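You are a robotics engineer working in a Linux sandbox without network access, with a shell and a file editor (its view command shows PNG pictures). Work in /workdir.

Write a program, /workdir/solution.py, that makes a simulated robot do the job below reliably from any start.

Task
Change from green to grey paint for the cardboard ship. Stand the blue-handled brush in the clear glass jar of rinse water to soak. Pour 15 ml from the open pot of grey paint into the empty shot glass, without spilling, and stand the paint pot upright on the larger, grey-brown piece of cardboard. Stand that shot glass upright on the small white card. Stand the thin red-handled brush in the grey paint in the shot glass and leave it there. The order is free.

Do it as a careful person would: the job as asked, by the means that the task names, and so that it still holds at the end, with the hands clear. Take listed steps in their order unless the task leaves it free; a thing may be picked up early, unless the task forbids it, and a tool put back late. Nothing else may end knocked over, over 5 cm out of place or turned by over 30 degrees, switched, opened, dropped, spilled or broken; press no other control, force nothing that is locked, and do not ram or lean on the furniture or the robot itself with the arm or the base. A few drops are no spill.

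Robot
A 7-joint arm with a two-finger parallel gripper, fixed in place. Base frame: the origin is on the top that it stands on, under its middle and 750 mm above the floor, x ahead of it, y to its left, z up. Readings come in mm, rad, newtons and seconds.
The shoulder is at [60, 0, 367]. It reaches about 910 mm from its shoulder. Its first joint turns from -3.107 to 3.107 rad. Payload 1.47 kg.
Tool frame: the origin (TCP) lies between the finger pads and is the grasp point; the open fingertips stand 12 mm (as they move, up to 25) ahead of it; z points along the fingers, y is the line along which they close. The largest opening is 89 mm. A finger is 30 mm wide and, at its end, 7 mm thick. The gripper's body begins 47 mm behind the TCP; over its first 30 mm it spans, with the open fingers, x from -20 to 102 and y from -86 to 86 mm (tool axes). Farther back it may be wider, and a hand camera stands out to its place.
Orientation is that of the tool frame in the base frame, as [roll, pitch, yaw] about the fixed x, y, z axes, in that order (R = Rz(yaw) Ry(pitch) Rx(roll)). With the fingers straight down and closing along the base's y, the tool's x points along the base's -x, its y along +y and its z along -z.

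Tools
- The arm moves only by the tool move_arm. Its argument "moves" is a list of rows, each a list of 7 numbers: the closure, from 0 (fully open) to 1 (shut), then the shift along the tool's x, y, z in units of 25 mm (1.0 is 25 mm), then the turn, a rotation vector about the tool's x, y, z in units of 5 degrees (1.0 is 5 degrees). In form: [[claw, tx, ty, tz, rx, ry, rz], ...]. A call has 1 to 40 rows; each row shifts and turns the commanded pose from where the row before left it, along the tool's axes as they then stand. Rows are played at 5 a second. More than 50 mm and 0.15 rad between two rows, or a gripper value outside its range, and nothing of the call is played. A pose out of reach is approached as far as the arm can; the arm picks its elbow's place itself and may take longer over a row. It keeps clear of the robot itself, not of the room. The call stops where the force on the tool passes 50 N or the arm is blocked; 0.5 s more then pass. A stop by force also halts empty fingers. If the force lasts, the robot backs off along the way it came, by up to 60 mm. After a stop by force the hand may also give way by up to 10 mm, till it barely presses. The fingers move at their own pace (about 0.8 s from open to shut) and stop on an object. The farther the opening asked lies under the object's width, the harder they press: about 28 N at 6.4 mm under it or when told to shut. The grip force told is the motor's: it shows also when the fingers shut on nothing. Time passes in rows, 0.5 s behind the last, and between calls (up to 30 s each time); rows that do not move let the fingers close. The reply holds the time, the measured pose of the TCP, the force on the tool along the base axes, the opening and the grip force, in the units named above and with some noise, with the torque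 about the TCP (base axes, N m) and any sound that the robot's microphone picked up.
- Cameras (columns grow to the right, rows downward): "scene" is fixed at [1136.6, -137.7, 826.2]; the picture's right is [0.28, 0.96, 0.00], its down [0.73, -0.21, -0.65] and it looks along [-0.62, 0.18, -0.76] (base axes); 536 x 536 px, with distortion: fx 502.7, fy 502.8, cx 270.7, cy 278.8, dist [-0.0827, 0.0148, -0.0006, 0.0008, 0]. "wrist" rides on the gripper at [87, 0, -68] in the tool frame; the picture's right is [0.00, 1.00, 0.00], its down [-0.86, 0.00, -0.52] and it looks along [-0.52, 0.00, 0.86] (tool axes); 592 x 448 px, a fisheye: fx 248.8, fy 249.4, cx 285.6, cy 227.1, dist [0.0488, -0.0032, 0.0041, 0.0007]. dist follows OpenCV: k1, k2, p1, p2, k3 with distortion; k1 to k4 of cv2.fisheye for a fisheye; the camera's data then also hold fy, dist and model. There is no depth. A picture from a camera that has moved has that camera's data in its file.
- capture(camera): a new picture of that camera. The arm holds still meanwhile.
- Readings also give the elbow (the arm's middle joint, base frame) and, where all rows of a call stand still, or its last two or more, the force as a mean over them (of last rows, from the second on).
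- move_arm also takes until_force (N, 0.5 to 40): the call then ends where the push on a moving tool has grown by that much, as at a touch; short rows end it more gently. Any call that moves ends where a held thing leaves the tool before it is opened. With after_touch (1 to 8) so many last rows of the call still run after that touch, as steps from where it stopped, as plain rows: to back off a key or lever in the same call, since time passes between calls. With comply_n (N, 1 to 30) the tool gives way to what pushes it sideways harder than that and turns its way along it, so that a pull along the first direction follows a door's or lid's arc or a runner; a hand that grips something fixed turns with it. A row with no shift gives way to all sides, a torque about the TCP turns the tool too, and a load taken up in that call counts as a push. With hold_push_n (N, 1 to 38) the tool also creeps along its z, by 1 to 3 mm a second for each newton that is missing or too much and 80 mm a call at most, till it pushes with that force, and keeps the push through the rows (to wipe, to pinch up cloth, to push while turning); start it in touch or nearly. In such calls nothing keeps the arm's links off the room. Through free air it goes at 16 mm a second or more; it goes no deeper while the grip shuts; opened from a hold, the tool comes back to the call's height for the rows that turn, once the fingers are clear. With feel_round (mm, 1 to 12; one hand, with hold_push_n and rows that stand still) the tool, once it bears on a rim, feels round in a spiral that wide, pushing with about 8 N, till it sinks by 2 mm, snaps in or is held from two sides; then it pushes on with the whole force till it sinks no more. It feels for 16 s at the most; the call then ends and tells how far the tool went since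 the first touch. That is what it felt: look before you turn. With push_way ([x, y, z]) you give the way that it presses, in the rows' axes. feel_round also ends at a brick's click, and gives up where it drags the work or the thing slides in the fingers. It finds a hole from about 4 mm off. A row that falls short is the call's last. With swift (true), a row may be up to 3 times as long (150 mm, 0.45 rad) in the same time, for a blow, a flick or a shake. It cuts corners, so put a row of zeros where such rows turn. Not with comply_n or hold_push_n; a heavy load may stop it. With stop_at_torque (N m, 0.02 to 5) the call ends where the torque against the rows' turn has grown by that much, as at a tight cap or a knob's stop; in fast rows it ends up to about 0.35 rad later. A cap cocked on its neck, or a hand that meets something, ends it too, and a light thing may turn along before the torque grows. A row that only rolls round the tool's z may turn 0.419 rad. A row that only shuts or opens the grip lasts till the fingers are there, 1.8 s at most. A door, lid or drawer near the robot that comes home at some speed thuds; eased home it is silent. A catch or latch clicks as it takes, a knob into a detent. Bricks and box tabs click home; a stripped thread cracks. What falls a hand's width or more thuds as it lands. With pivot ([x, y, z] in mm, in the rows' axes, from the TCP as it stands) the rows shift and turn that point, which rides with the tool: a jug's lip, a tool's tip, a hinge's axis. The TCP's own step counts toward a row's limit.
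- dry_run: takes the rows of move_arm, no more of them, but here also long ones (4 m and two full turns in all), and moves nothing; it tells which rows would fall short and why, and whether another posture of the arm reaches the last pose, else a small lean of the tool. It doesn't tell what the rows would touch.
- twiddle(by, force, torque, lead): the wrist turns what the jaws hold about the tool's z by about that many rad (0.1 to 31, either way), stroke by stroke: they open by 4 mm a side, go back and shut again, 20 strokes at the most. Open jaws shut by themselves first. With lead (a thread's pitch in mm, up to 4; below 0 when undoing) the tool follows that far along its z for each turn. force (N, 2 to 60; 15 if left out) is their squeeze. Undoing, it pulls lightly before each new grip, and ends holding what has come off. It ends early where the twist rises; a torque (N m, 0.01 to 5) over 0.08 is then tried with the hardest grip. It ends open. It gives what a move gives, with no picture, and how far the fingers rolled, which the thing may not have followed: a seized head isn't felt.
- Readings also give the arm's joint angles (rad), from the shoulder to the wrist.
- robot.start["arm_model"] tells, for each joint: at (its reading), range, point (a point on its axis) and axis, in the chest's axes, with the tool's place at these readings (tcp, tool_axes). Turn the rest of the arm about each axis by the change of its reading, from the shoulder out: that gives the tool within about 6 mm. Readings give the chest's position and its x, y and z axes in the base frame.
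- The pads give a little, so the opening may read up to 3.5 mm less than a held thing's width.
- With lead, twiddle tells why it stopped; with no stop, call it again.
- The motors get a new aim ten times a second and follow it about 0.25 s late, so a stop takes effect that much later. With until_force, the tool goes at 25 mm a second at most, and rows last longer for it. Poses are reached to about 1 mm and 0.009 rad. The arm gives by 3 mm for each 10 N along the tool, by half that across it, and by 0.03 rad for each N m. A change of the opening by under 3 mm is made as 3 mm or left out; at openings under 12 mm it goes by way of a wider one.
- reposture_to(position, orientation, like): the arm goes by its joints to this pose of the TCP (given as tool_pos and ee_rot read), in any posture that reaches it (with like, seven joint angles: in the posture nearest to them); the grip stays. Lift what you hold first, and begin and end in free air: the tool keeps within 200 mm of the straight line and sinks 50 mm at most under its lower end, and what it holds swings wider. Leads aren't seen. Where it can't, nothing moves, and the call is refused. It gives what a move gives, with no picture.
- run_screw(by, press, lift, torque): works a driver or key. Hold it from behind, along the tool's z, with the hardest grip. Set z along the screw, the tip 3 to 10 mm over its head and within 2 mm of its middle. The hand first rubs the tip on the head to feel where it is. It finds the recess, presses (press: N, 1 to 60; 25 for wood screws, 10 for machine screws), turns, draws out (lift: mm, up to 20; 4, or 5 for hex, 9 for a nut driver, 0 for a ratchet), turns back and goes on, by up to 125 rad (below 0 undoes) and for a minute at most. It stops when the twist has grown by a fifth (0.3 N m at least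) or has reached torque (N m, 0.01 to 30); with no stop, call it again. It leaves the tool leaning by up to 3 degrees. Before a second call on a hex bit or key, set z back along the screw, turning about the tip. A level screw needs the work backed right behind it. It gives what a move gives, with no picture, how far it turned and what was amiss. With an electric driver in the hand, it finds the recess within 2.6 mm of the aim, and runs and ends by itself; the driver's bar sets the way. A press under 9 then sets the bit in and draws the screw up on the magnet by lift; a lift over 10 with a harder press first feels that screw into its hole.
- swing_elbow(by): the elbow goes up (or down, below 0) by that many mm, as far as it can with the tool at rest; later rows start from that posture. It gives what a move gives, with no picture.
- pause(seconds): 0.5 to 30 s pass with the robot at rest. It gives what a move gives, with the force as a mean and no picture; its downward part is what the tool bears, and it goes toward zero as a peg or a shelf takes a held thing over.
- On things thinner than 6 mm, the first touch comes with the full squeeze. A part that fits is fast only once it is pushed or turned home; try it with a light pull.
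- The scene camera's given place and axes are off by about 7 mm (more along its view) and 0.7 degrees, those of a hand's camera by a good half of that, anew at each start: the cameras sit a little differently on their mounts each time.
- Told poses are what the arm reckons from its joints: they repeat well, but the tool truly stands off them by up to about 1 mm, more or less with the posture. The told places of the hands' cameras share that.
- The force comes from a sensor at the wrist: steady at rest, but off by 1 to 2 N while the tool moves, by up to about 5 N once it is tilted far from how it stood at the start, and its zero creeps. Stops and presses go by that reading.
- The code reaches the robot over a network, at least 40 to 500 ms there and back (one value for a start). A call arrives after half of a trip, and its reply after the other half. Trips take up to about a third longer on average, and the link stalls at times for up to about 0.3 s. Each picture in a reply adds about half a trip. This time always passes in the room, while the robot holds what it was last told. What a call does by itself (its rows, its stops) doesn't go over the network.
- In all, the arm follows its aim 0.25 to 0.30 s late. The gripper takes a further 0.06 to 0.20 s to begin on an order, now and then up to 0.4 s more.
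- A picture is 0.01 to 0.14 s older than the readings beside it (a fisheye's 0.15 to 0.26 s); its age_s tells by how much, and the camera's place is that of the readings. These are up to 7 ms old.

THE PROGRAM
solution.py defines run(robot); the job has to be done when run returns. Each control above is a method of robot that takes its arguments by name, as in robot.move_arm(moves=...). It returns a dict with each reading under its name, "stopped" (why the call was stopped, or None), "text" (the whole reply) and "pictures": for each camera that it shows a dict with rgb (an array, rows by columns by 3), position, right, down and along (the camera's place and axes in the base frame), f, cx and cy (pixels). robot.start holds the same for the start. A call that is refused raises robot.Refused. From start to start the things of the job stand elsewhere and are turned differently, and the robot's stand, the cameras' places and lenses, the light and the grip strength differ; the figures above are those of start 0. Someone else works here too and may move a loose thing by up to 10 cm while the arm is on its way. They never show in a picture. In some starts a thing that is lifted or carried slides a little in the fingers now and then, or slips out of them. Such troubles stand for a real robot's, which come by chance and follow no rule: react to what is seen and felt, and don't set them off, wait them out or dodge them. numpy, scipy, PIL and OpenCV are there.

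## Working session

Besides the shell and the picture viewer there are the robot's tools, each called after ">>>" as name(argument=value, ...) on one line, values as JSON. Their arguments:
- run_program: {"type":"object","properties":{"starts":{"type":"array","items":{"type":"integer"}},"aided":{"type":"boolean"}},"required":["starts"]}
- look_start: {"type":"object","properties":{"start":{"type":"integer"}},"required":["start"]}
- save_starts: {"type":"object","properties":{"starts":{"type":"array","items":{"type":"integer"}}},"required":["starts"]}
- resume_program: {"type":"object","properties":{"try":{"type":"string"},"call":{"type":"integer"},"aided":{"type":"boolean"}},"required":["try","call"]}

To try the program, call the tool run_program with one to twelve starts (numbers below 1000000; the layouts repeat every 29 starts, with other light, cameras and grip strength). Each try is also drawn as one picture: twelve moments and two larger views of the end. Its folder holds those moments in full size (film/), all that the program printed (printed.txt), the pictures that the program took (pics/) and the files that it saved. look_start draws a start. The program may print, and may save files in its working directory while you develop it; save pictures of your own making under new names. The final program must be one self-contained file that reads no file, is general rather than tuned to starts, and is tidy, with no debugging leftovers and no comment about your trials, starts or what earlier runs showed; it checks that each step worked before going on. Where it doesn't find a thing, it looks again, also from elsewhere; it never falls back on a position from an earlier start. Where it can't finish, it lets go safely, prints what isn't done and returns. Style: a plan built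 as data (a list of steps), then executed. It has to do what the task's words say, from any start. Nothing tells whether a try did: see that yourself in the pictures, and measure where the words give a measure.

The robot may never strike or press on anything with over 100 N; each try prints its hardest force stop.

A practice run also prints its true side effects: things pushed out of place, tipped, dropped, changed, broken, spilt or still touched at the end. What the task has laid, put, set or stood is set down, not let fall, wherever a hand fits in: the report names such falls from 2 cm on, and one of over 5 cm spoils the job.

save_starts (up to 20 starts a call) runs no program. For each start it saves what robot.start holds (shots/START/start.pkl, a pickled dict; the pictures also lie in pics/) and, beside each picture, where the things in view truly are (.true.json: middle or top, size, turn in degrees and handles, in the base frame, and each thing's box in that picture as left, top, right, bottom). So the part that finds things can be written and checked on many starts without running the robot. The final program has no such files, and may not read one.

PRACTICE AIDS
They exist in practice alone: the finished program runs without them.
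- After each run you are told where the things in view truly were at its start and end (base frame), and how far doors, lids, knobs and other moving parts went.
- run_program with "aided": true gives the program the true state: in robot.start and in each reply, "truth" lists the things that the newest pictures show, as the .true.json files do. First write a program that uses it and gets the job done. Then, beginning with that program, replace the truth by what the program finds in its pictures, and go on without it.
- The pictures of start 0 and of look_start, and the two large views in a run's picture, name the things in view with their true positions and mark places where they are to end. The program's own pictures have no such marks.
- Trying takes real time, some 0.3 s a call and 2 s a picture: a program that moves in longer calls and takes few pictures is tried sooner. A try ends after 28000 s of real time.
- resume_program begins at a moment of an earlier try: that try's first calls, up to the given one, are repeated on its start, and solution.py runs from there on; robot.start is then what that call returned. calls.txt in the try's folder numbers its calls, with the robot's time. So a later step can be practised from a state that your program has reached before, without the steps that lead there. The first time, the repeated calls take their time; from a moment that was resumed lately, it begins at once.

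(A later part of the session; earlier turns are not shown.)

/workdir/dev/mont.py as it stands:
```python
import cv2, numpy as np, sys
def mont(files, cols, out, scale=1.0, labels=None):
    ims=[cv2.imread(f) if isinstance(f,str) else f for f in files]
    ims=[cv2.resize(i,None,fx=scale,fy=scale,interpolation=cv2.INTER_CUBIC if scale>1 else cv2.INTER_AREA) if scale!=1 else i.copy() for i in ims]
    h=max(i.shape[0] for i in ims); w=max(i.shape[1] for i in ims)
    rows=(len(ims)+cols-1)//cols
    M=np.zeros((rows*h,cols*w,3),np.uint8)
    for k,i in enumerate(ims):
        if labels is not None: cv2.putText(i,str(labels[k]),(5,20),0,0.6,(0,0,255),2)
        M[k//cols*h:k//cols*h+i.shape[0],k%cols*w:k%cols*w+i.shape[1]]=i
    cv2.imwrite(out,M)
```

View /workdir/view/m0.png

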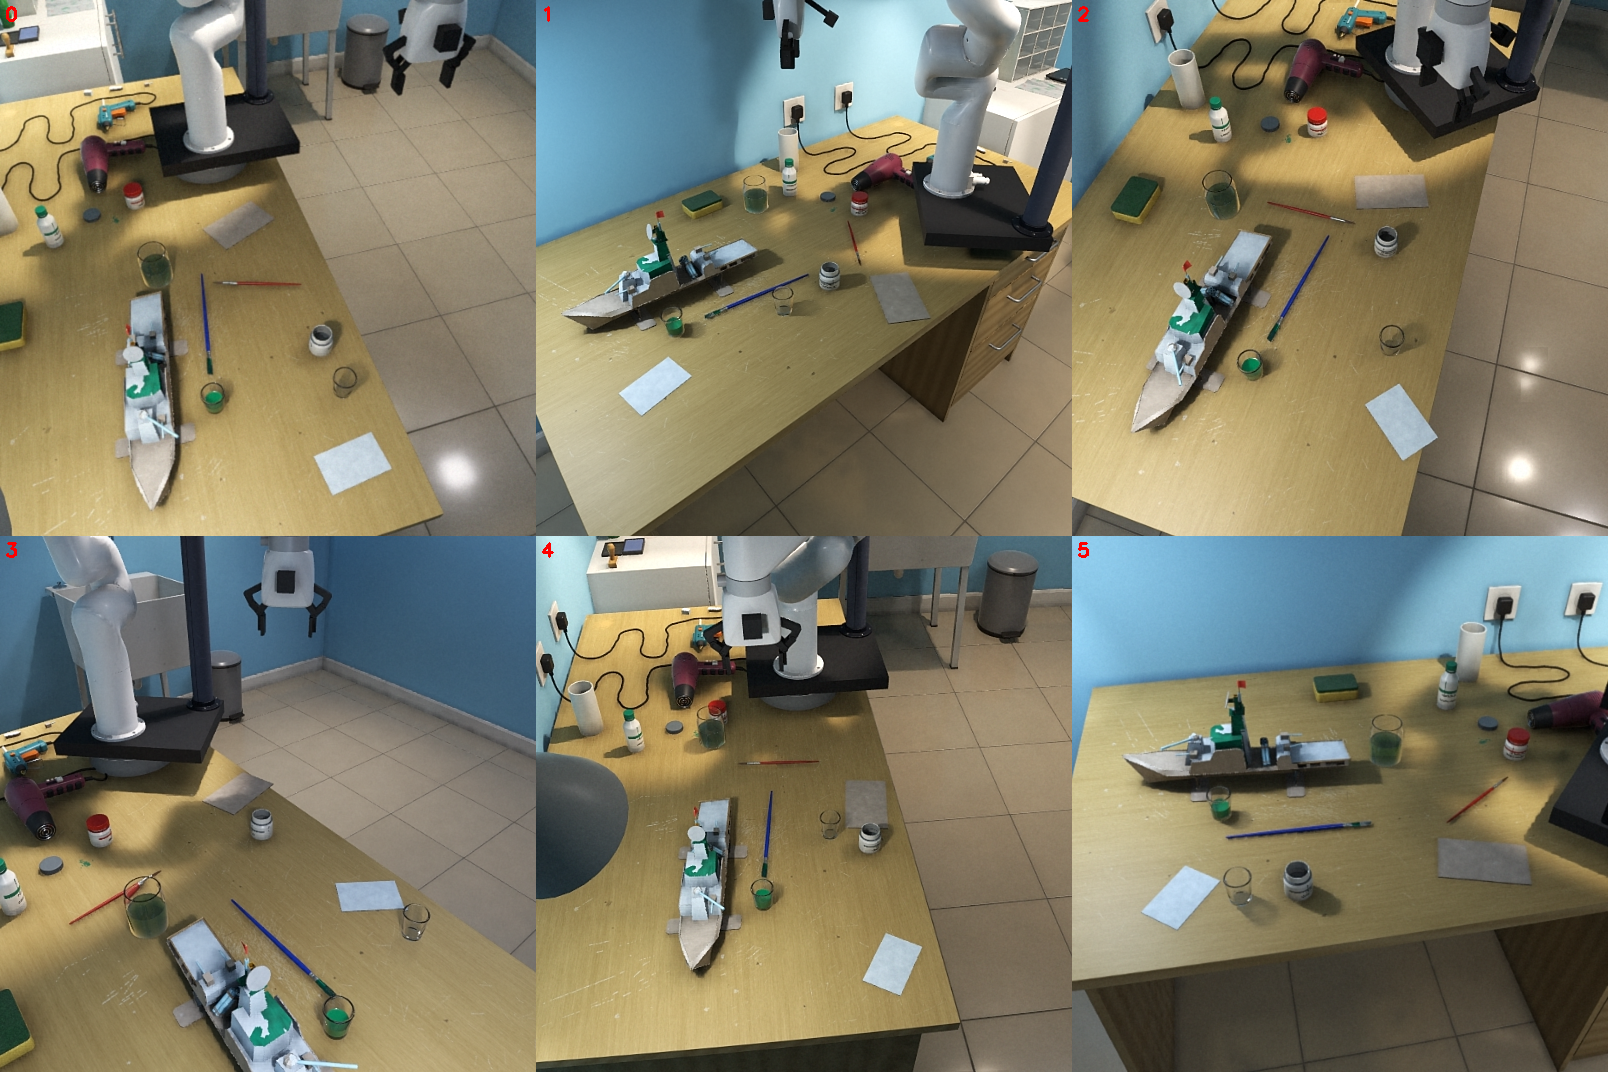

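View /workdir/view/m6.png

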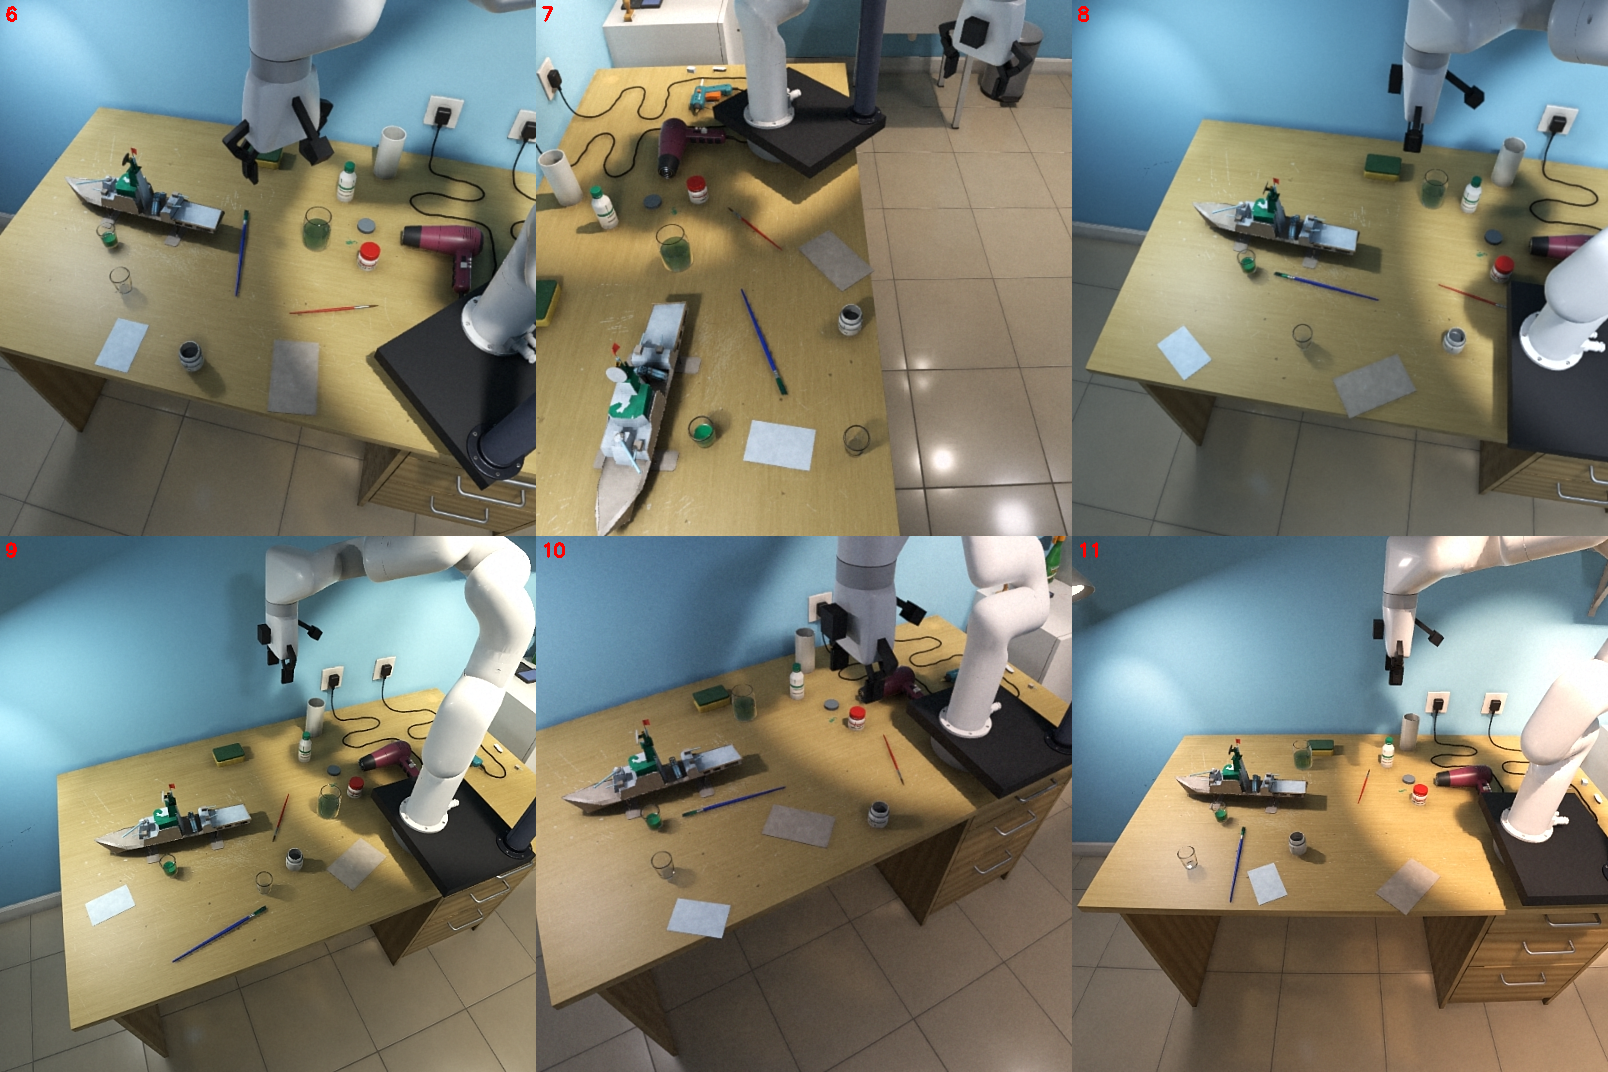

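View /workdir/view/m12.png

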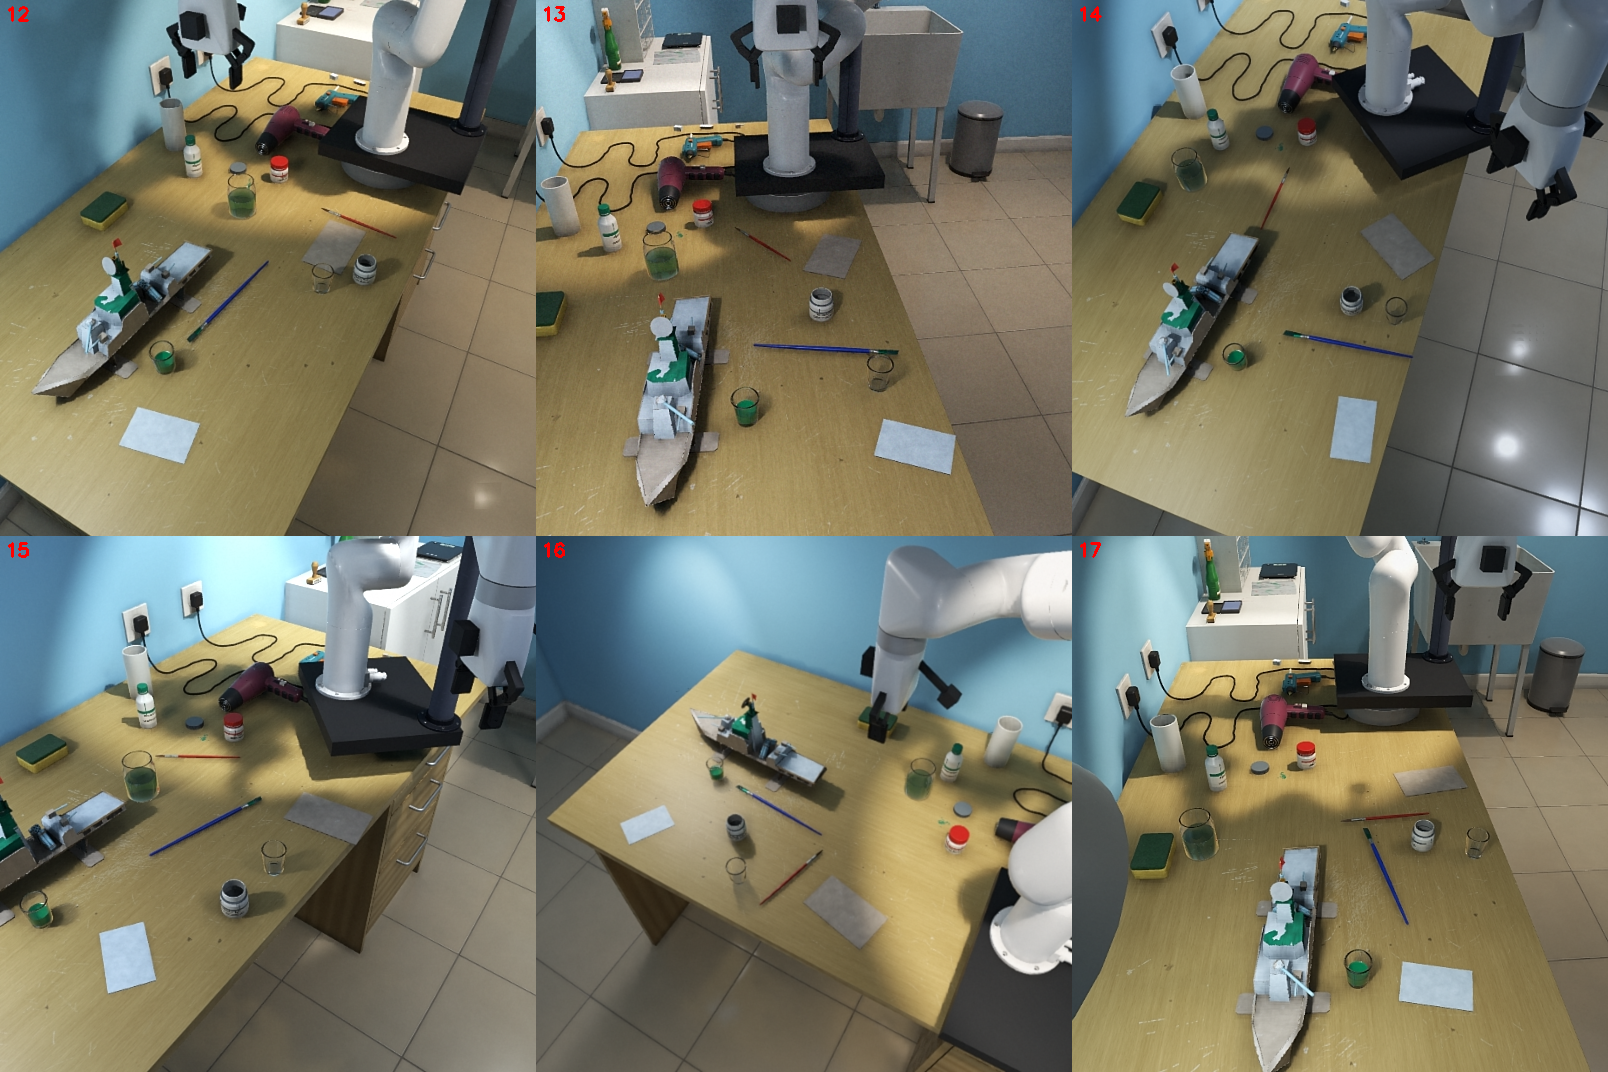

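View /workdir/view/m18.png

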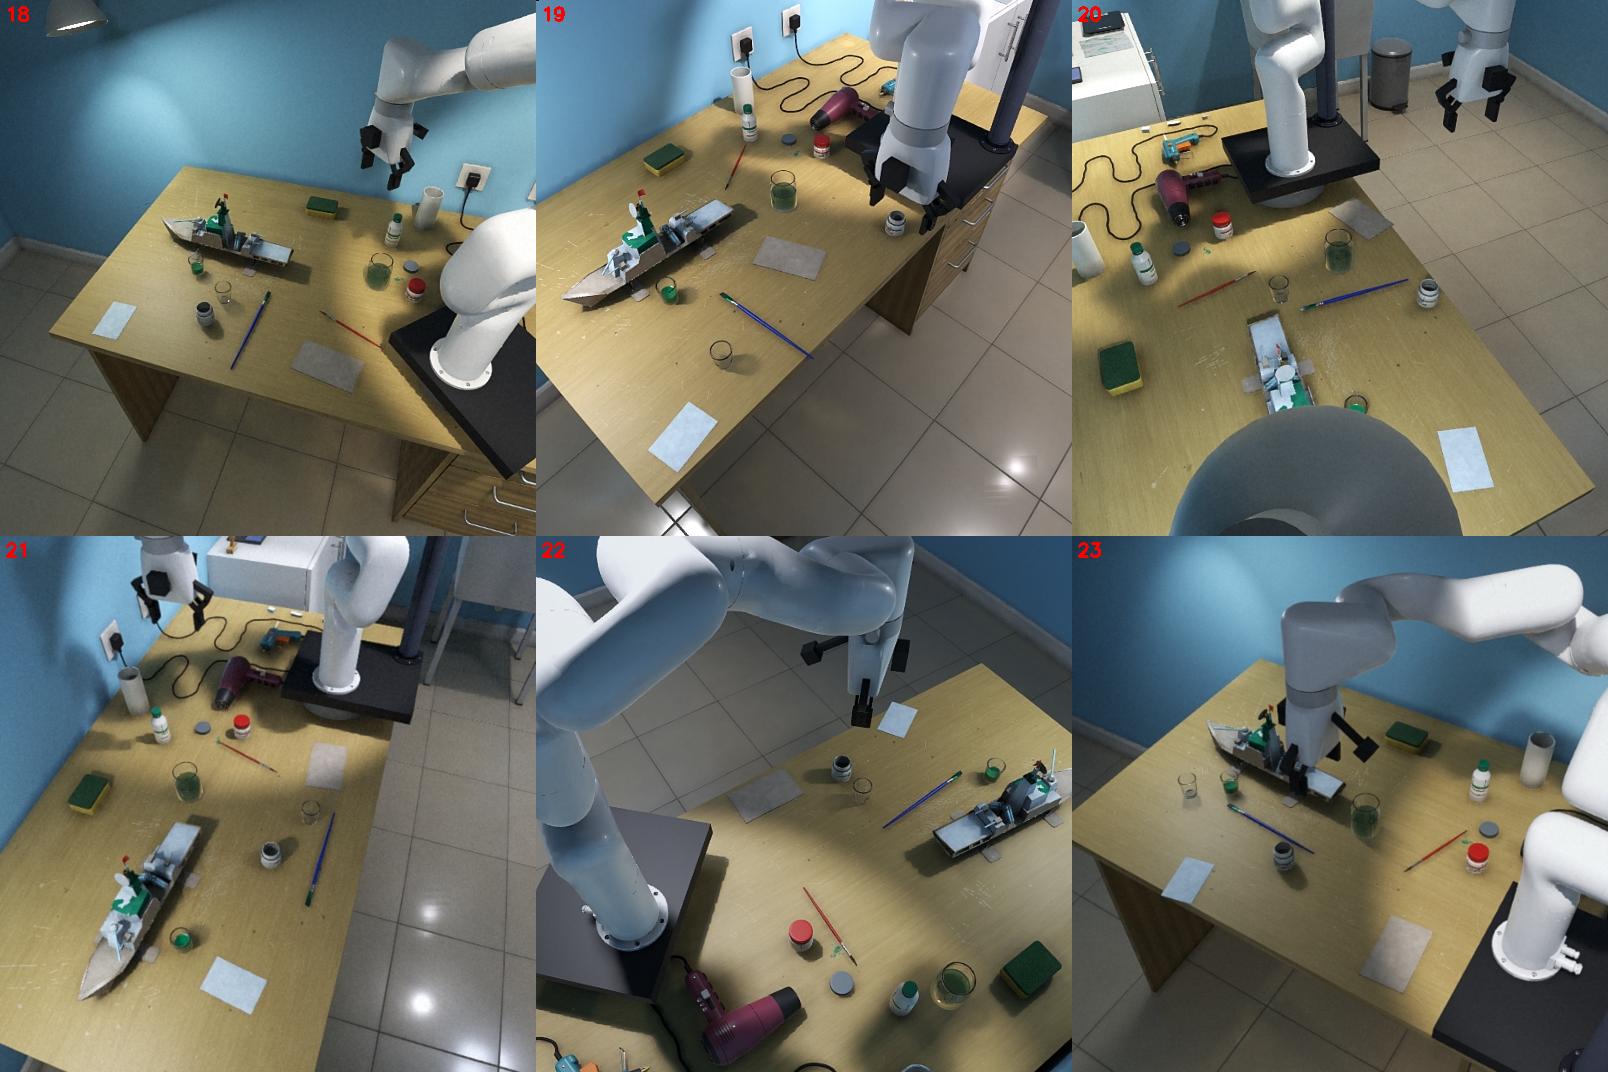

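```bash
cd /workdir; cat > dev/kin.py <<'E'
import numpy as np
from scipy.spatial.transform import Rotation as Rot
class Kin:
    def __init__(s,start):
        m=start['arm_model']; C=np.array(start['chest axes']).T; o=np.array(start['chest position'])
        s.q0=np.array(m['at']); s.rng=np.array(m['range'])
        s.pt=np.array(m['point'])@C.T+o; ax=np.array(m['axis'])@C.T; s.ax=ax/np.linalg.norm(ax,axis=1)[:,None]
        s.p0=C@np.array(m['tcp'])+o; s.R0=C@np.array(m['tool_axes']).T
    def fk(s,q):
        R=np.eye(3); t=np.zeros(3); P=[];A=[]
        for i in range(7):
            P.append(R@s.pt[i]+t); A.append(R@s.ax[i])
            Ri=Rot.from_rotvec(s.ax[i]*(q[i]-s.q0[i])).as_matrix()
            t=t+R@(s.pt[i]-Ri@s.pt[i]); R=R@Ri
        return R@s.p0+t,R@s.R0,np.array(P),np.array(A)
    def ik(s,p,R,q,n=100):
        q=np.array(q,float)
        for _ in range(n):
            pp,RR,P,A=s.fk(q)
            e=np.r_[(p-pp)/300,Rot.from_matrix(R@RR.T).as_rotvec()]
            if np.linalg.norm(e)<1e-4: break
            J=np.vstack([np.cross(A,pp-P).T/300,A.T])
            dq=J.T@np.linalg.solve(J@J.T+1e-3*np.eye(6),e)
            dq*=min(1,0.3/np.abs(dq).max())
            q=np.clip(q+dq,s.rng[:,0],s.rng[:,1])
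        return q,np.linalg.norm(e[:3])*300,np.linalg.norm(e[3:])
def toolR(head,pitch):
    h=np.array([np.cos(head),np.sin(head),0]); z=np.cos(pitch)*h+np.array([0,0,-np.sin(pitch)])
    x=np.sin(pitch)*h+np.array([0,0,np.cos(pitch)])
    return np.c_[x,np.cross(z,x),z]
E
python3 - <<'E'
import sys,pickle,json; sys.path.insert(0,'dev')
from kin import *
np.set_printoptions(precision=2,suppress=True)
d=pickle.load(open('shots/0/start.pkl','rb')); K=Kin(d)
p,R,P,A=K.fk(np.zeros(7)); print(p,R,P,A)
for z in (25,40,120):
  for pitch in (10,20,30,35,40,45,50,60,70,90):
    q=np.array([0,0.5,0,1.5,0,0.5,0]); best=None
    for x in range(500,960,2):
        q,e,er=K.ik(np.array([x,0,z]),toolR(0,np.radians(pitch)),q)
        if e<0.5 and er<0.005: best=(x,q.copy())
        elif best: break
    print(z,pitch,best)
for i in range(29):
    t={x['name']:x for x in json.load(open(f'shots/{i}/pics/000_scene.true.json'))['things']}
    print(i,[int(np.hypot(t[n]['centre'][0]-60,t[n]['centre'][1])) for n in ('white name card','empty shot glass','grey paint pot','flat paint brush','round paint brush','rinse jar','cardboard test panel')],end=';')
E
```

```text
[ -40.8    -0.18 1249.35] [[-1. -0.  0.]
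 [ 0. -1.  0.]
 [ 0.  0.  1.]] [[  60.     -0.22  367.  ]
 [  60.     -0.22  367.  ]
 [  59.96   -0.24  660.04]
 [ 112.54   -0.29  660.05]
 [  35.07   -0.23 1002.48]
 [  35.07   -0.23 1002.48]
 [ -40.91   -0.19 1099.55]] [[ 0.  0.  1.]
 [ 0.  1.  0.]
 [ 0.  0.  1.]
 [ 0.  1.  0.]
 [ 0. -0.  1.]
 [ 0.  1.  0.]
 [ 0.  0.  1.]]
25 10 (848, array([ 0.22,  2.04, -1.08,  0.61,  0.63, -0.64,  0.63]))
25 20 (888, array([ 0.  ,  2.04, -3.04,  0.4 ,  0.03, -0.28,  3.01]))
25 30 (894, array([ 0.  ,  1.79, -0.  ,  0.5 ,  0.  , -0.2 ,  0.  ]))
25 35 (898, array([ 0.  ,  1.75, -0.  ,  0.51,  0.  , -0.08,  0.  ]))
25 40 (900, array([ 0.  ,  1.75, -0.  ,  0.44,  0.  ,  0.08,  0.  ]))
25 45 (898, array([ 0.  ,  1.71, -0.  ,  0.45,  0.  ,  0.19,  0.  ]))
25 50 (894, array([ 0.  ,  1.71, -0.  ,  0.4 ,  0.  ,  0.33,  0.  ]))
25 60 (876, array([ 0.  ,  1.62, -0.  ,  0.46, -0.  ,  0.54,  0.  ]))
25 70 (850, array([ 0.  ,  1.58,  0.  ,  0.45, -0.  ,  0.77,  0.  ]))
25 90 (778, array([ 0.  ,  1.54, -0.  ,  0.4 ,  0.  ,  1.2 ,  0.  ]))
40 10 (860, array([ 0.19,  2.04, -1.14,  0.55,  0.64, -0.59,  0.65]))
40 20 (892, array([ 0.02,  2.01, -2.75,  0.4 ,  0.07, -0.31,  2.7 ]))
40 30 (902, array([ 0.  ,  1.81, -0.  ,  0.42,  0.  , -0.14,  0.  ]))
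40 35 (906, array([ 0.  ,  1.78, -0.  ,  0.4 ,  0.  , -0.  ,  0.  ]))
40 40 (906, array([ 0.  ,  1.75, -0.  ,  0.4 ,  0.  ,  0.12,  0.  ]))
40 45 (902, array([ 0.  ,  1.65, -0.  ,  0.53,  0.  ,  0.18,  0.  ]))
40 50 (898, array([ 0.  ,  1.66, -0.  ,  0.45,  0.  ,  0.33,  0.  ]))
40 60 (880, array([ 0.  ,  1.61, -0.  ,  0.44, -0.  ,  0.57,  0.  ]))
40 70 (852, array([ 0.  ,  1.52,  0.  ,  0.52, -0.  ,  0.76,  0.  ]))
40 90 (780, array([ 0.  ,  1.52, -0.  ,  0.4 ,  0.  ,  1.22,  0.  ]))
120 10 (924, array([-0.02,  1.96, -2.92,  0.4 ,  0.36, -0.21,  2.57]))
120 20 (922, array([ 0.  ,  1.7 , -0.04,  0.51, -0.02, -0.3 ,  0.06]))
120 30 (932, array([ 0.  ,  1.66, -0.  ,  0.46,  0.  , -0.02,  0.  ]))
120 35 (932, array([ 0.  ,  1.61, -0.  ,  0.48,  0.  ,  0.09,  0.  ]))
120 40 (930, array([ 0.  ,  1.62, -0.  ,  0.4 ,  0.  ,  0.25,  0.  ]))
120 45 (924, array([ 0.  ,  1.54, -0.  ,  0.49, -0.  ,  0.33,  0.  ]))
120 50 (916, array([ 0.  ,  1.5 , -0.  ,  0.5 , -0.  ,  0.44,  0.  ]))
120 60 (894, array([ 0.  ,  1.49,  0.  ,  0.43, -0.  ,  0.7 ,  0.  ]))
120 70 (862, array([ 0.  ,  1.39,  0.  ,  0.53, -0.  ,  0.88,  0.  ]))
120 90 (784, array([ 0.  ,  1.34, -0.  ,  0.49, -0.  ,  1.3 ,  0.  ]))
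0 [830, 704, 605, 489, 410, 382, 220];1 [821, 529, 402, 547, 262, 500, 340];2 [808, 678, 467, 598, 436, 540, 319];3 [696, 796, 435, 669, 458, 540, 310];4 [825, 494, 546, 489, 263, 271, 426];5 [806, 719, 630, 598, 265, 451, 325];6 [710, 746, 564, 544, 294, 420, 370];7 [793, 815, 586, 588, 297, 432, 419];8 [753, 497, 177, 489, 184, 489, 350];9 [833, 451, 352, 592, 379, 253, 193];10 [764, 777, 326, 587, 169, 584, 474];11 [654, 853, 578, 732, 485, 723, 317];12 [825, 417, 364, 538, 197, 358, 290];13 [751, 623, 433, 528, 197, 390, 252];14 [747, 524, 504, 589, 334, 483, 352];15 [746, 489, 593, 452, 353, 496, 336];16 [822, 559, 620, 587, 454, 449, 323];17 [831, 556, 515, 590, 432, 659, 311];18 [818, 580, 591, 471, 254, 339, 268];19 [847, 692, 207, 577, 439, 324, 407];20 [809, 366, 491, 393, 368, 292, 202];21 [807, 394, 525, 491, 303, 483, 221];22 [791, 541, 555, 661, 350, 571, 403];23 [689, 846, 529, 620, 335, 468, 226];24 [831, 433, 545, 587, 189, 518, 301];25 [526, 813, 538, 547, 332, 477, 296];26 [803, 765, 595, 442, 213, 420, 424];27 [830, 431, 290, 598, 246, 428, 447];28 [823, 502, 669, 620, 326, 456, 364];
```

```bash
cd /workdir; cat > dev/base0.py <<'E'
import numpy as np, cv2, pickle
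from scipy.spatial.transform import Rotation as Rot
UP=np.array([0,0,1.])
def toolR(head,pitch):
    h=np.array([np.cos(head),np.sin(head),0]); z=np.cos(pitch)*h-np.sin(pitch)*UP
    x=np.sin(pitch)*h+np.cos(pitch)*UP
    return np.c_[x,np.cross(z,x),z]
def rot(v): return Rot.from_rotvec(v).as_matrix()
def rvec(R): return Rot.from_matrix(R).as_rotvec()
class Arm:
    def __init__(s,robot):
        s.r=robot; s.claw=0.; s.take(robot.start); s.log=[]
    def take(s,rep):
        s.rep=rep; s.p=np.array(rep['tool_pos'],float); s.R=Rot.from_euler('xyz',rep['ee_rot']).as_matrix(); s.q=np.array(rep['joint angles'])
        return rep
    def rows(s,way,step=40,turn=0.13):
        p,R=s.p,s.R; rows=[]
        for p1,R1 in way:
            p1=np.array(p1,float); w=rvec(R.T@R1); n=max(1,int(np.ceil(max(np.linalg.norm(p1-p)/step,np.linalg.norm(w)/turn))))
            for k in range(n):
                rows.append([s.claw,*((R@rot(w*k/n)).T@(p1-p)/n/25),*(np.degrees(w/n)/5)])
            p,R=p1,R1
        return [[float(v) for v in r] for r in rows]
    def go(s,p,R=None,step=40,turn=0.13,**kw):
        return s.path([(p,s.R if R is None else R)],step,turn,**kw)
    def path(s,way,step=40,turn=0.13,**kw):
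        rows=s.rows(way,step,turn)
        for i in range(0,len(rows),40):
            rep=s.take(s.r.move_arm(moves=rows[i:i+40],**kw))
            if rep['stopped']: print('STOP',rep['stopped']); break
        return rep
    def grip(s,c):
        s.claw=c
        return s.take(s.r.move_arm(moves=[[c,0,0,0,0,0,0]]*2))
    def look(s,cam='wrist',tag=''):
        rep=s.r.capture(camera=cam); pic=rep['pictures'][cam]
        s.log.append(dict(tag=tag,pic=pic,p=s.p,R=s.R,truth=rep.get('truth'),w=s.rep['gripper_width']))
        return pic
E
cat dev/base0.py > solution.py; cat >> solution.py <<'E'
def run(robot):
    a=Arm(robot); T={t['name']:t for t in robot.start['truth']} if isinstance(robot.start['truth'],list) else robot.start['truth']
    print(type(robot.start['truth']), str(robot.start['truth'])[:300])
    d=np.radians
    rep=a.go([450,0,350],toolR(d(100),d(90)))
    print(rep['text'],rep.keys(),rep.get('pictures',{}).keys())
    rep=a.go([450,0,350],toolR(0,d(90))); print(rep['text'])
    rep=robot.capture(camera='wrist'); print(rep['text'],rep.keys())
    a.go([450,-50,330],toolR(0,d(60))); a.look(tag='survey'); print(a.q)
    a.go([640,93,120],toolR(0,d(60))); a.look(tag='pot top')
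    a.go([590,93,100],toolR(0,d(40))); a.look(tag='pot side')
    for c in (0.25,0.5,0.75,0.9,1.0):
        rep=a.grip(c); print(c,rep['gripper_width'],rep['finger_force']); a.look(tag=f'claw{c}')
    a.look('scene')
    a.grip(0)
    print(robot.pause(seconds=2)['text'])
    a.go([658-25*0.766,93,30+25*.643],toolR(0,d(40)),step=15); a.look(tag='pre')
    a.go([658,93,30],toolR(0,d(40)),step=10); a.look(tag='at'); a.look('scene')
    print(a.grip(1)['text'])
    a.go([658,93,100],step=15); a.look(tag='lift')
    for k in range(3): print(robot.pause(seconds=3)['text'])
    a.go([658,93,30],step=10); a.grip(0)
    a.go([620,93,130]); 
    a.go([740,101,120],toolR(0,d(60))); a.look(tag='glass top')
    a.go([700,101,120],toolR(0,d(40))); a.look(tag='glass side')
    a.go([700,101,250],toolR(0,d(60)))
    a.go([470,14,150],toolR(d(-108+90),d(90))); a.look(tag='red')
    a.go([480,-110,230],toolR(d(-7),d(80))); a.look(tag='blue')
    a.go([330,-187,200],toolR(d(0),d(60))); a.look(tag='jar')
    for L in (400,600): print(robot.dry_run(moves=[[0,0,0,L/25,0,0,0]])['text'])
    print(robot.dry_run(moves=[[0,30,0,0,0,0,0]]))
    pickle.dump(a.log,open('log.pkl','wb'))
E
```

```text
(no output)
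```

>>> run_program(starts=[0], aided=true)

```text
start 0: the program ran to its end; ended at 85 s after 50 calls; force stops 0; side effects: none; picture: runs/003_start0/film.png
truly, at the start (base frame, mm): flat paint brush middle [537.0, -110.0, 4.0], turned -7.0 degrees; rinse jar middle [394.0, -187.0, 43.0], turned -66.0 degrees; grey paint pot middle [658.0, 93.0, 25.0], turned -133.0 degrees; empty shot glass middle [757.0, 101.0, 25.0], turned 102.0 degrees; cardboard test panel middle [279.0, 21.0, 1.0], turned 117.0 degrees; white name card middle [888.0, 70.0, 1.0], turned 97.0 degrees; round paint brush middle [470.0, 14.0, 3.0], turned -108.0 degrees
truly, at the end (base frame, mm): flat paint brush middle [537.0, -110.0, 4.0], turned -7.0 degrees; rinse jar middle [394.0, -187.0, 43.0], turned -66.0 degrees; grey paint pot middle [659.0, 94.0, 25.0], turned -134.0 degrees; empty shot glass middle [757.0, 101.0, 25.0], turned 102.0 degrees; cardboard test panel middle [279.0, 21.0, 1.0], turned 117.0 degrees; white name card middle [888.0, 70.0, 1.0], turned 97.0 degrees; round paint brush middle [470.0, 14.0, 3.0], turned -108.0 degrees; red paint pot cap middle [135.0, -210.0, 48.0], turned 180.0 degrees; red paint pot middle [135.0, -210.0, 25.0], turned 180.0 degrees; green paint bottle cap middle [215.0, -410.0, 100.0], turned 180.0 degrees; grey paint pot cap middle [150.0, -320.0, 6.0], turned 180.0 degrees; green paint bottle middle [215.0, -410.0, 52.0], turned 180.0 degrees; red flag middle [662.0, -234.0, 188.0], turned 174.0 degrees; sponge middle [450.0, -500.0, 16.0]; cardboard ship middle [684.0, -235.0, 93.0], turned 174.0 degrees; hair dryer middle [-23.0, -236.0, 28.0], turned 180.0 degrees
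truly, parts that move: gun turret turns from 0 (shut) to 70 (open) degrees: 45 at the start, 45 to 45 on the way, 45 at the end
ches the last pose from here)', 'would fall short': 'row 1 (row 1: the arm is stretched; short by 199.0 mm and 0.0 rad; no clear posture reaches the last pose from here)', 'truth': [{'name': 'flat paint brush', 'centre': [537.0, -110.0, 4.0], 'size': [253.0, 11.0, 8.0], 'yaw': -7.0, 'tilt': 0, 'foot_top_z': [-1.0, 8.0]}, {'name': 'rinse jar', 'centre': [394.0, -187.0, 43.0], 'size': [64.0, 64.0, 85.0], 'yaw': -66.0, 'tilt': 0, 'foot_top_z': [0.0, 85.0]}, {'name': 'grey paint pot', 'centre': [659.0, 94.0, 25.0], 'size': [44.0, 44.0, 50.0], 'yaw': -134.0, 'tilt': 0, 'foot_top_z': [0.0, 50.0]}, {'name': 'empty shot glass', 'centre': [757.0, 101.0, 25.0], 'size': [43.0, 42.0, 50.0], 'yaw': 102.0, 'tilt': 0, 'foot_top_z': [0.0, 50.0]}, {'name': 'cardboard test panel', 'centre': [279.0, 21.0, 1.0], 'size': [150.0, 90.0, 2.0], 'yaw': 117.0, 'tilt': 0, 'foot_top_z': [0.0, 3.0]}, {'name': 'white name card', 'centre': [888.0, 70.0, 1.0], 'size': [110.0, 70.0, 2.0], 'yaw': 97.0, 'tilt': 0, 'foot_top_z': [0.0, 2.0]}, {'name': 'round paint brush', 'centre': [470.0, 14.0, 3.0], 'size': [188.0, 6.0, 6.0], 'yaw': -108.0, 'tilt': 0, 'foot_top_z': [0.0, 6.0]}, {'name': 'red paint pot cap', 'centre': [135.0, -210.0, 48.0], 'size': [43.0, 43.0, 11.0], 'yaw': 180.0, 'tilt': 0, 'foot_top_z': [43.0, 54.0]}, {'name': 'red paint pot', 'centre': [135.0, -210.0, 25.0], 'size': [44.0, 44.0, 50.0], 'yaw': 180.0, 'tilt': 0, 'foot_top_z': [0.0, 50.0]}, {'name': 'green paint bottle cap', 'centre': [215.0, -410.0, 100.0], 'size': [24.0, 24.0, 13.0], 'yaw': 180.0, 'tilt': 0, 'foot_top_z': [94.0, 107.0]}, {'name': 'grey paint pot cap', 'centre': [150.0, -320.0, 6.0], 'size': [43.0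, 43.0, 11.0], 'yaw': 180.0, 'tilt': 0, 'foot_top_z': [0.0, 11.0]}, {'name': 'green paint bottle', 'centre': [215.0, -410.0, 52.0], 'size': [40.0, 40.0, 103.0], 'yaw': 180.0, 'tilt': 0, 'foot_top_z': [0.0, 103.0]}, {'name': 'red flag', 'centre': [662.0, -234.0, 188.0], 'size': [14.0, 3.0, 43.0], 'yaw': 174.0, 'tilt': 0, 'foot_top_z': [166.0, 209.0]}, {'name': 'sponge', 'centre': [450.0, -500.0, 16.0], 'corners': [[405.0, -530.0, 3.0], [495.0, -530.0, 3.0], [495.0, -470.0, 3.0], [405.0, -470.0, 29.0]], 'top_z': 32.0}, {'name': 'cardboard ship', 'centre': [684.0, -235.0, 93.0], 'size': [422.0, 140.0, 186.0], 'yaw': 174.0, 'tilt': 0, 'foot_top_z': [0.0, 186.0]}, {'name': 'hair dryer', 'centre': [-23.0, -236.0, 28.0], 'size': [173.0, 190.0, 70.0], 'yaw': 180.0, 'tilt': 8, 'foot_top_z': [-24.0, 79.0]}], 'pictures': {}}
```

```bash
cd /workdir; ls runs/003_start0 runs/003_start0/pics | head -70 | tr '\n' ' '; cut -c1-330 runs/003_start0/printed.txt | grep -v -e chest -e elbow | head -90; head -20 runs/003_start0/calls.txt | cut -c1-150
```

```text
runs/003_start0: calls.txt film film.png log.pkl pics printed.txt solution.py  runs/003_start0/pics: 000_scene.json 000_scene.png 000_wrist.json 000_wrist.png 004_wrist.json 004_wrist.png 006_wrist.json 006_wrist.png 009_wrist.json 009_wrist.png 011_wrist.json 011_wrist.png 014_wrist.json 014_wrist.png 016_wrist.json 016_wrist.png 019_wrist.json 019_wrist.png 021_wrist.json 021_wrist.png 024_wrist.json 024_wrist.png 025_scene.json 025_scene.png 030_wrist.json 030_wrist.png 032_wrist.json 032_wrist.png 034_scene.json 034_scene.png 037_wrist.json 037_wrist.png 049_wrist.json 049_wrist.png 051_wrist.json 051_wrist.png 055_wrist.json 055_wrist.png 058_wrist.json 058_wrist.png 060_wrist.json 060_wrist.png <class 'list'> [{'name': 'flat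 paint brush', 'centre': [537.0, -110.0, 4.0], 'size': [253.0, 11.0, 8.0], 'yaw': -7.0, 'tilt': 0, 'foot_top_z': [-1.0, 8.0]}, {'name': 'rinse jar', 'centre': [394.0, -187.0, 43.0], 'size': [64.0, 64.0, 85.0], 'yaw': -66.0, 'tilt': 0, 'foot_top_z': [0.0, 85.0]}, {'name': 'grey paint p
clock: 3.2
tool_pos: [449.9, -0.0, 350.6]
ee_rot: [-3.138, 0.0, 1.743]
force: [0.4, 0.0, 0.2]
torque: [-0.01, 0.07, 0.0]
gripper_width: 88.8
finger_force: 0.0
joint angles: [0.223, -0.286, -0.202, 2.26, -0.061, 1.166, -1.691]
joints allow a turn about the tool's z of: [4.887, -1.396]
clock: 7.1
tool_pos: [450.0, 0.1, 350.1]
ee_rot: [3.14, -0.002, 0.002]
force: [0.1, -0.2, 0.2]
torque: [0.04, 0.02, 0.0]
gripper_width: 88.8
finger_force: 0.0
joint angles: [0.007, -0.283, -0.005, 2.265, -0.003, 1.155, 0.002]
joints allow a turn about the tool's z of: [3.142, -3.142]
taken dict_keys(['stopped', 'text', 'taken', 'truth', 'pictures'])
[-0.024 -0.602 -0.134  2.777  0.007  0.44  -0.161]
0.25 66.7 0.1
0.5 43.9 0.1
0.75 22.1 0.1
0.9 7.9 0.0
1.0 0.0 22.4
clock: 35.8
tool_pos: [589.9, 92.8, 100.2]
ee_rot: [-3.142, -0.873, 0.002]
force: [-0.4, -0.2, -0.4]
mean force: [-0.42, -0.11, -0.6]
torque: [0.0, -0.08, 0.02]
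gripper_width: 88.8
finger_force: 0.0
joint angles: [0.958, 0.949, -0.757, 2.438, -0.106, -0.853, 0.796]
clock: 44.6
tool_pos: [657.3, 92.5, 30.7]
ee_rot: [3.14, -0.873, 0.002]
force: [-0.6, -0.1, -0.3]
mean force: [-0.44, -0.13, -0.51]
torque: [-0.02, -0.07, 0.01]
gripper_width: 42.2
finger_force: 27.3
joint angles: [0.778, 1.199, -0.654, 2.079, -0.082, -0.791, 0.822]
joints allow a turn about the tool's z of: [4.887, -5.236]
clock: 51.5
tool_pos: [658.0, 93.8, 99.5]
ee_rot: [-3.142, -0.873, 0.002]
force: [-0.5, -0.2, -1.1]
mean force: [-0.47, -0.03, -1.11]
torque: [0.0, -0.1, 0.01]
gripper_width: 42.2
finger_force: 27.5
joint angles: [0.82, 0.984, -0.723, 2.199, -0.192, -0.719, 0.812]
clock: 55.4
tool_pos: [658.0, 93.8, 99.5]
ee_rot: [-3.142, -0.873, 0.002]
force: [-0.6, -0.1, -1.2]
mean force: [-0.44, -0.02, -1.1]
torque: [-0.01, -0.13, 0.0]
gripper_width: 42.2
finger_force: 27.1
joint angles: [0.82, 0.984, -0.723, 2.199, -0.192, -0.719, 0.812]
clock: 59.4
tool_pos: [658.0, 93.8, 99.5]
ee_rot: [-3.142, -0.873, 0.002]
force: [-0.4, 0.1, -1.1]
mean force: [-0.43, 0.01, -1.09]
torque: [-0.02, -0.09, -0.02]
gripper_width: 42.2
finger_force: 27.6
joint angles: [0.82, 0.984, -0.723, 2.199, -0.192, -0.719, 0.812]
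every row is in reach
would fall short: row 1 (row 1: joint 2 at its end (1 is at the shoulder); short by 30.0 mm and 0.0 rad; no clear posture reaches the last pose from here)
{'stopped': None, 'text': 'would fall short: row 1 (row 1: the arm is stretched; short by 199.0 mm and 0.0 rad; no clear posture reaches the last pose from here)', 'would fall short': 'row 1 (row 1: the arm is stretched; short by 199.0 mm and 0.0 rad; no clear posture reaches the last pose from here)', 'truth': [{'name': 'flat p
1 3.2 s move_arm
2 7.1 s move_arm
3 7.7 s capture
4 10.0 s move_arm
5 10.7 s capture
6 13.5 s move_arm
7 14.1 s capture
8 16.0 s move_arm
9 16.4 s capture
10 18.6 s move_arm
11 19.1 s capture
12 21.3 s move_arm
13 21.8 s capture
14 23.9 s move_arm
15 24.4 s capture
16 26.5 s move_arm
17 27.0 s capture
18 29.1 s move_arm
19 29.6 s capture
20 30.4 s capture
```

View /workdir/runs/003_start0/film.png

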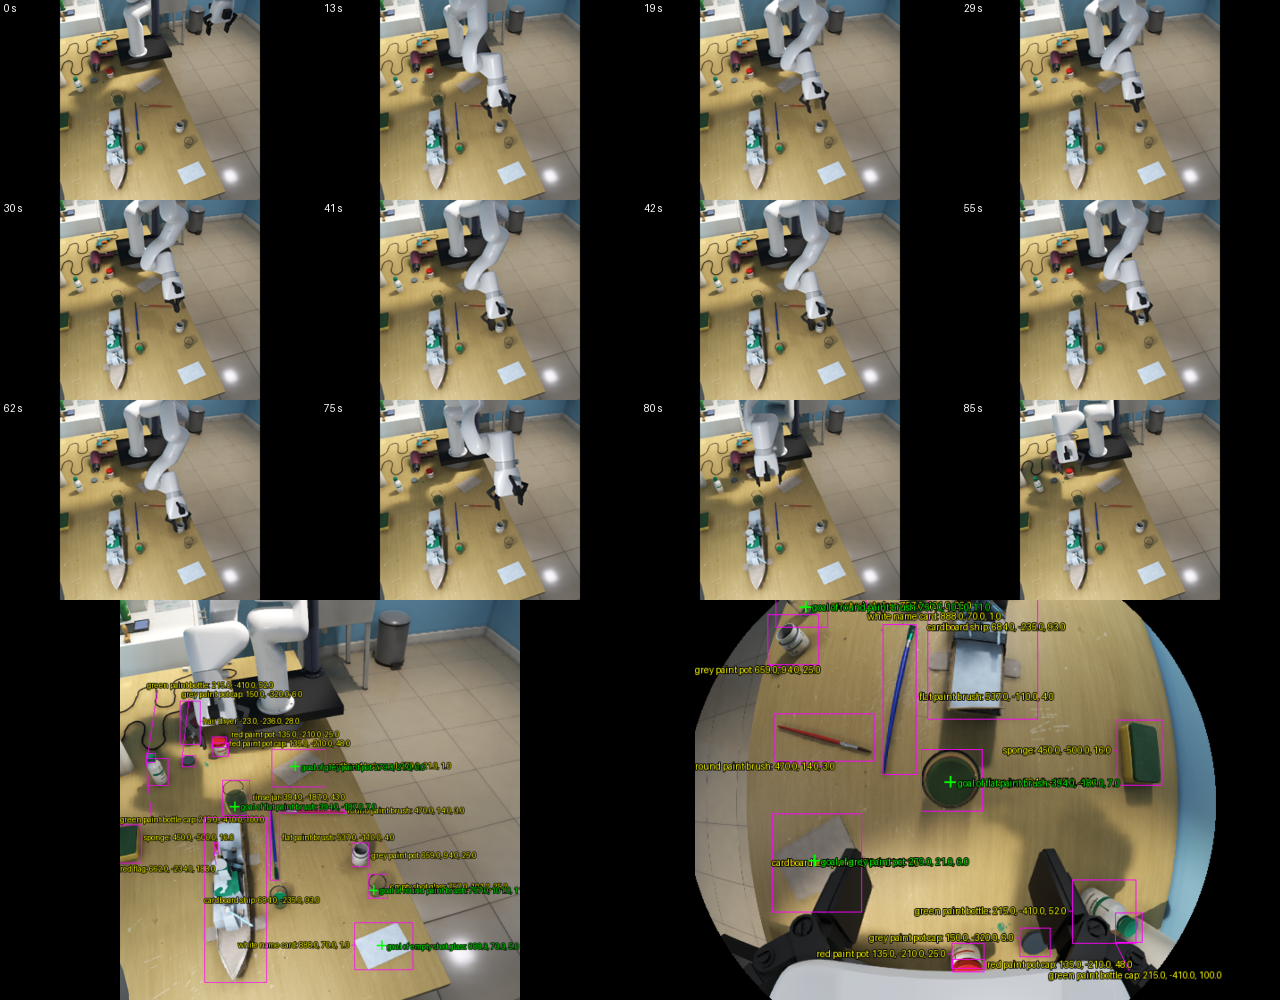

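```bash
cd /workdir; python3 -c "
import sys; sys.path.insert(0,'dev')
from mont import *
P='runs/003_start0/pics/'
n=['006','009','011','016','021','030','032','037','049','051','055','058']
mont([P+f'{i}_wrist.png' for i in n],3,'view/a.png',1,n)
"
```

```text
(no output)
```

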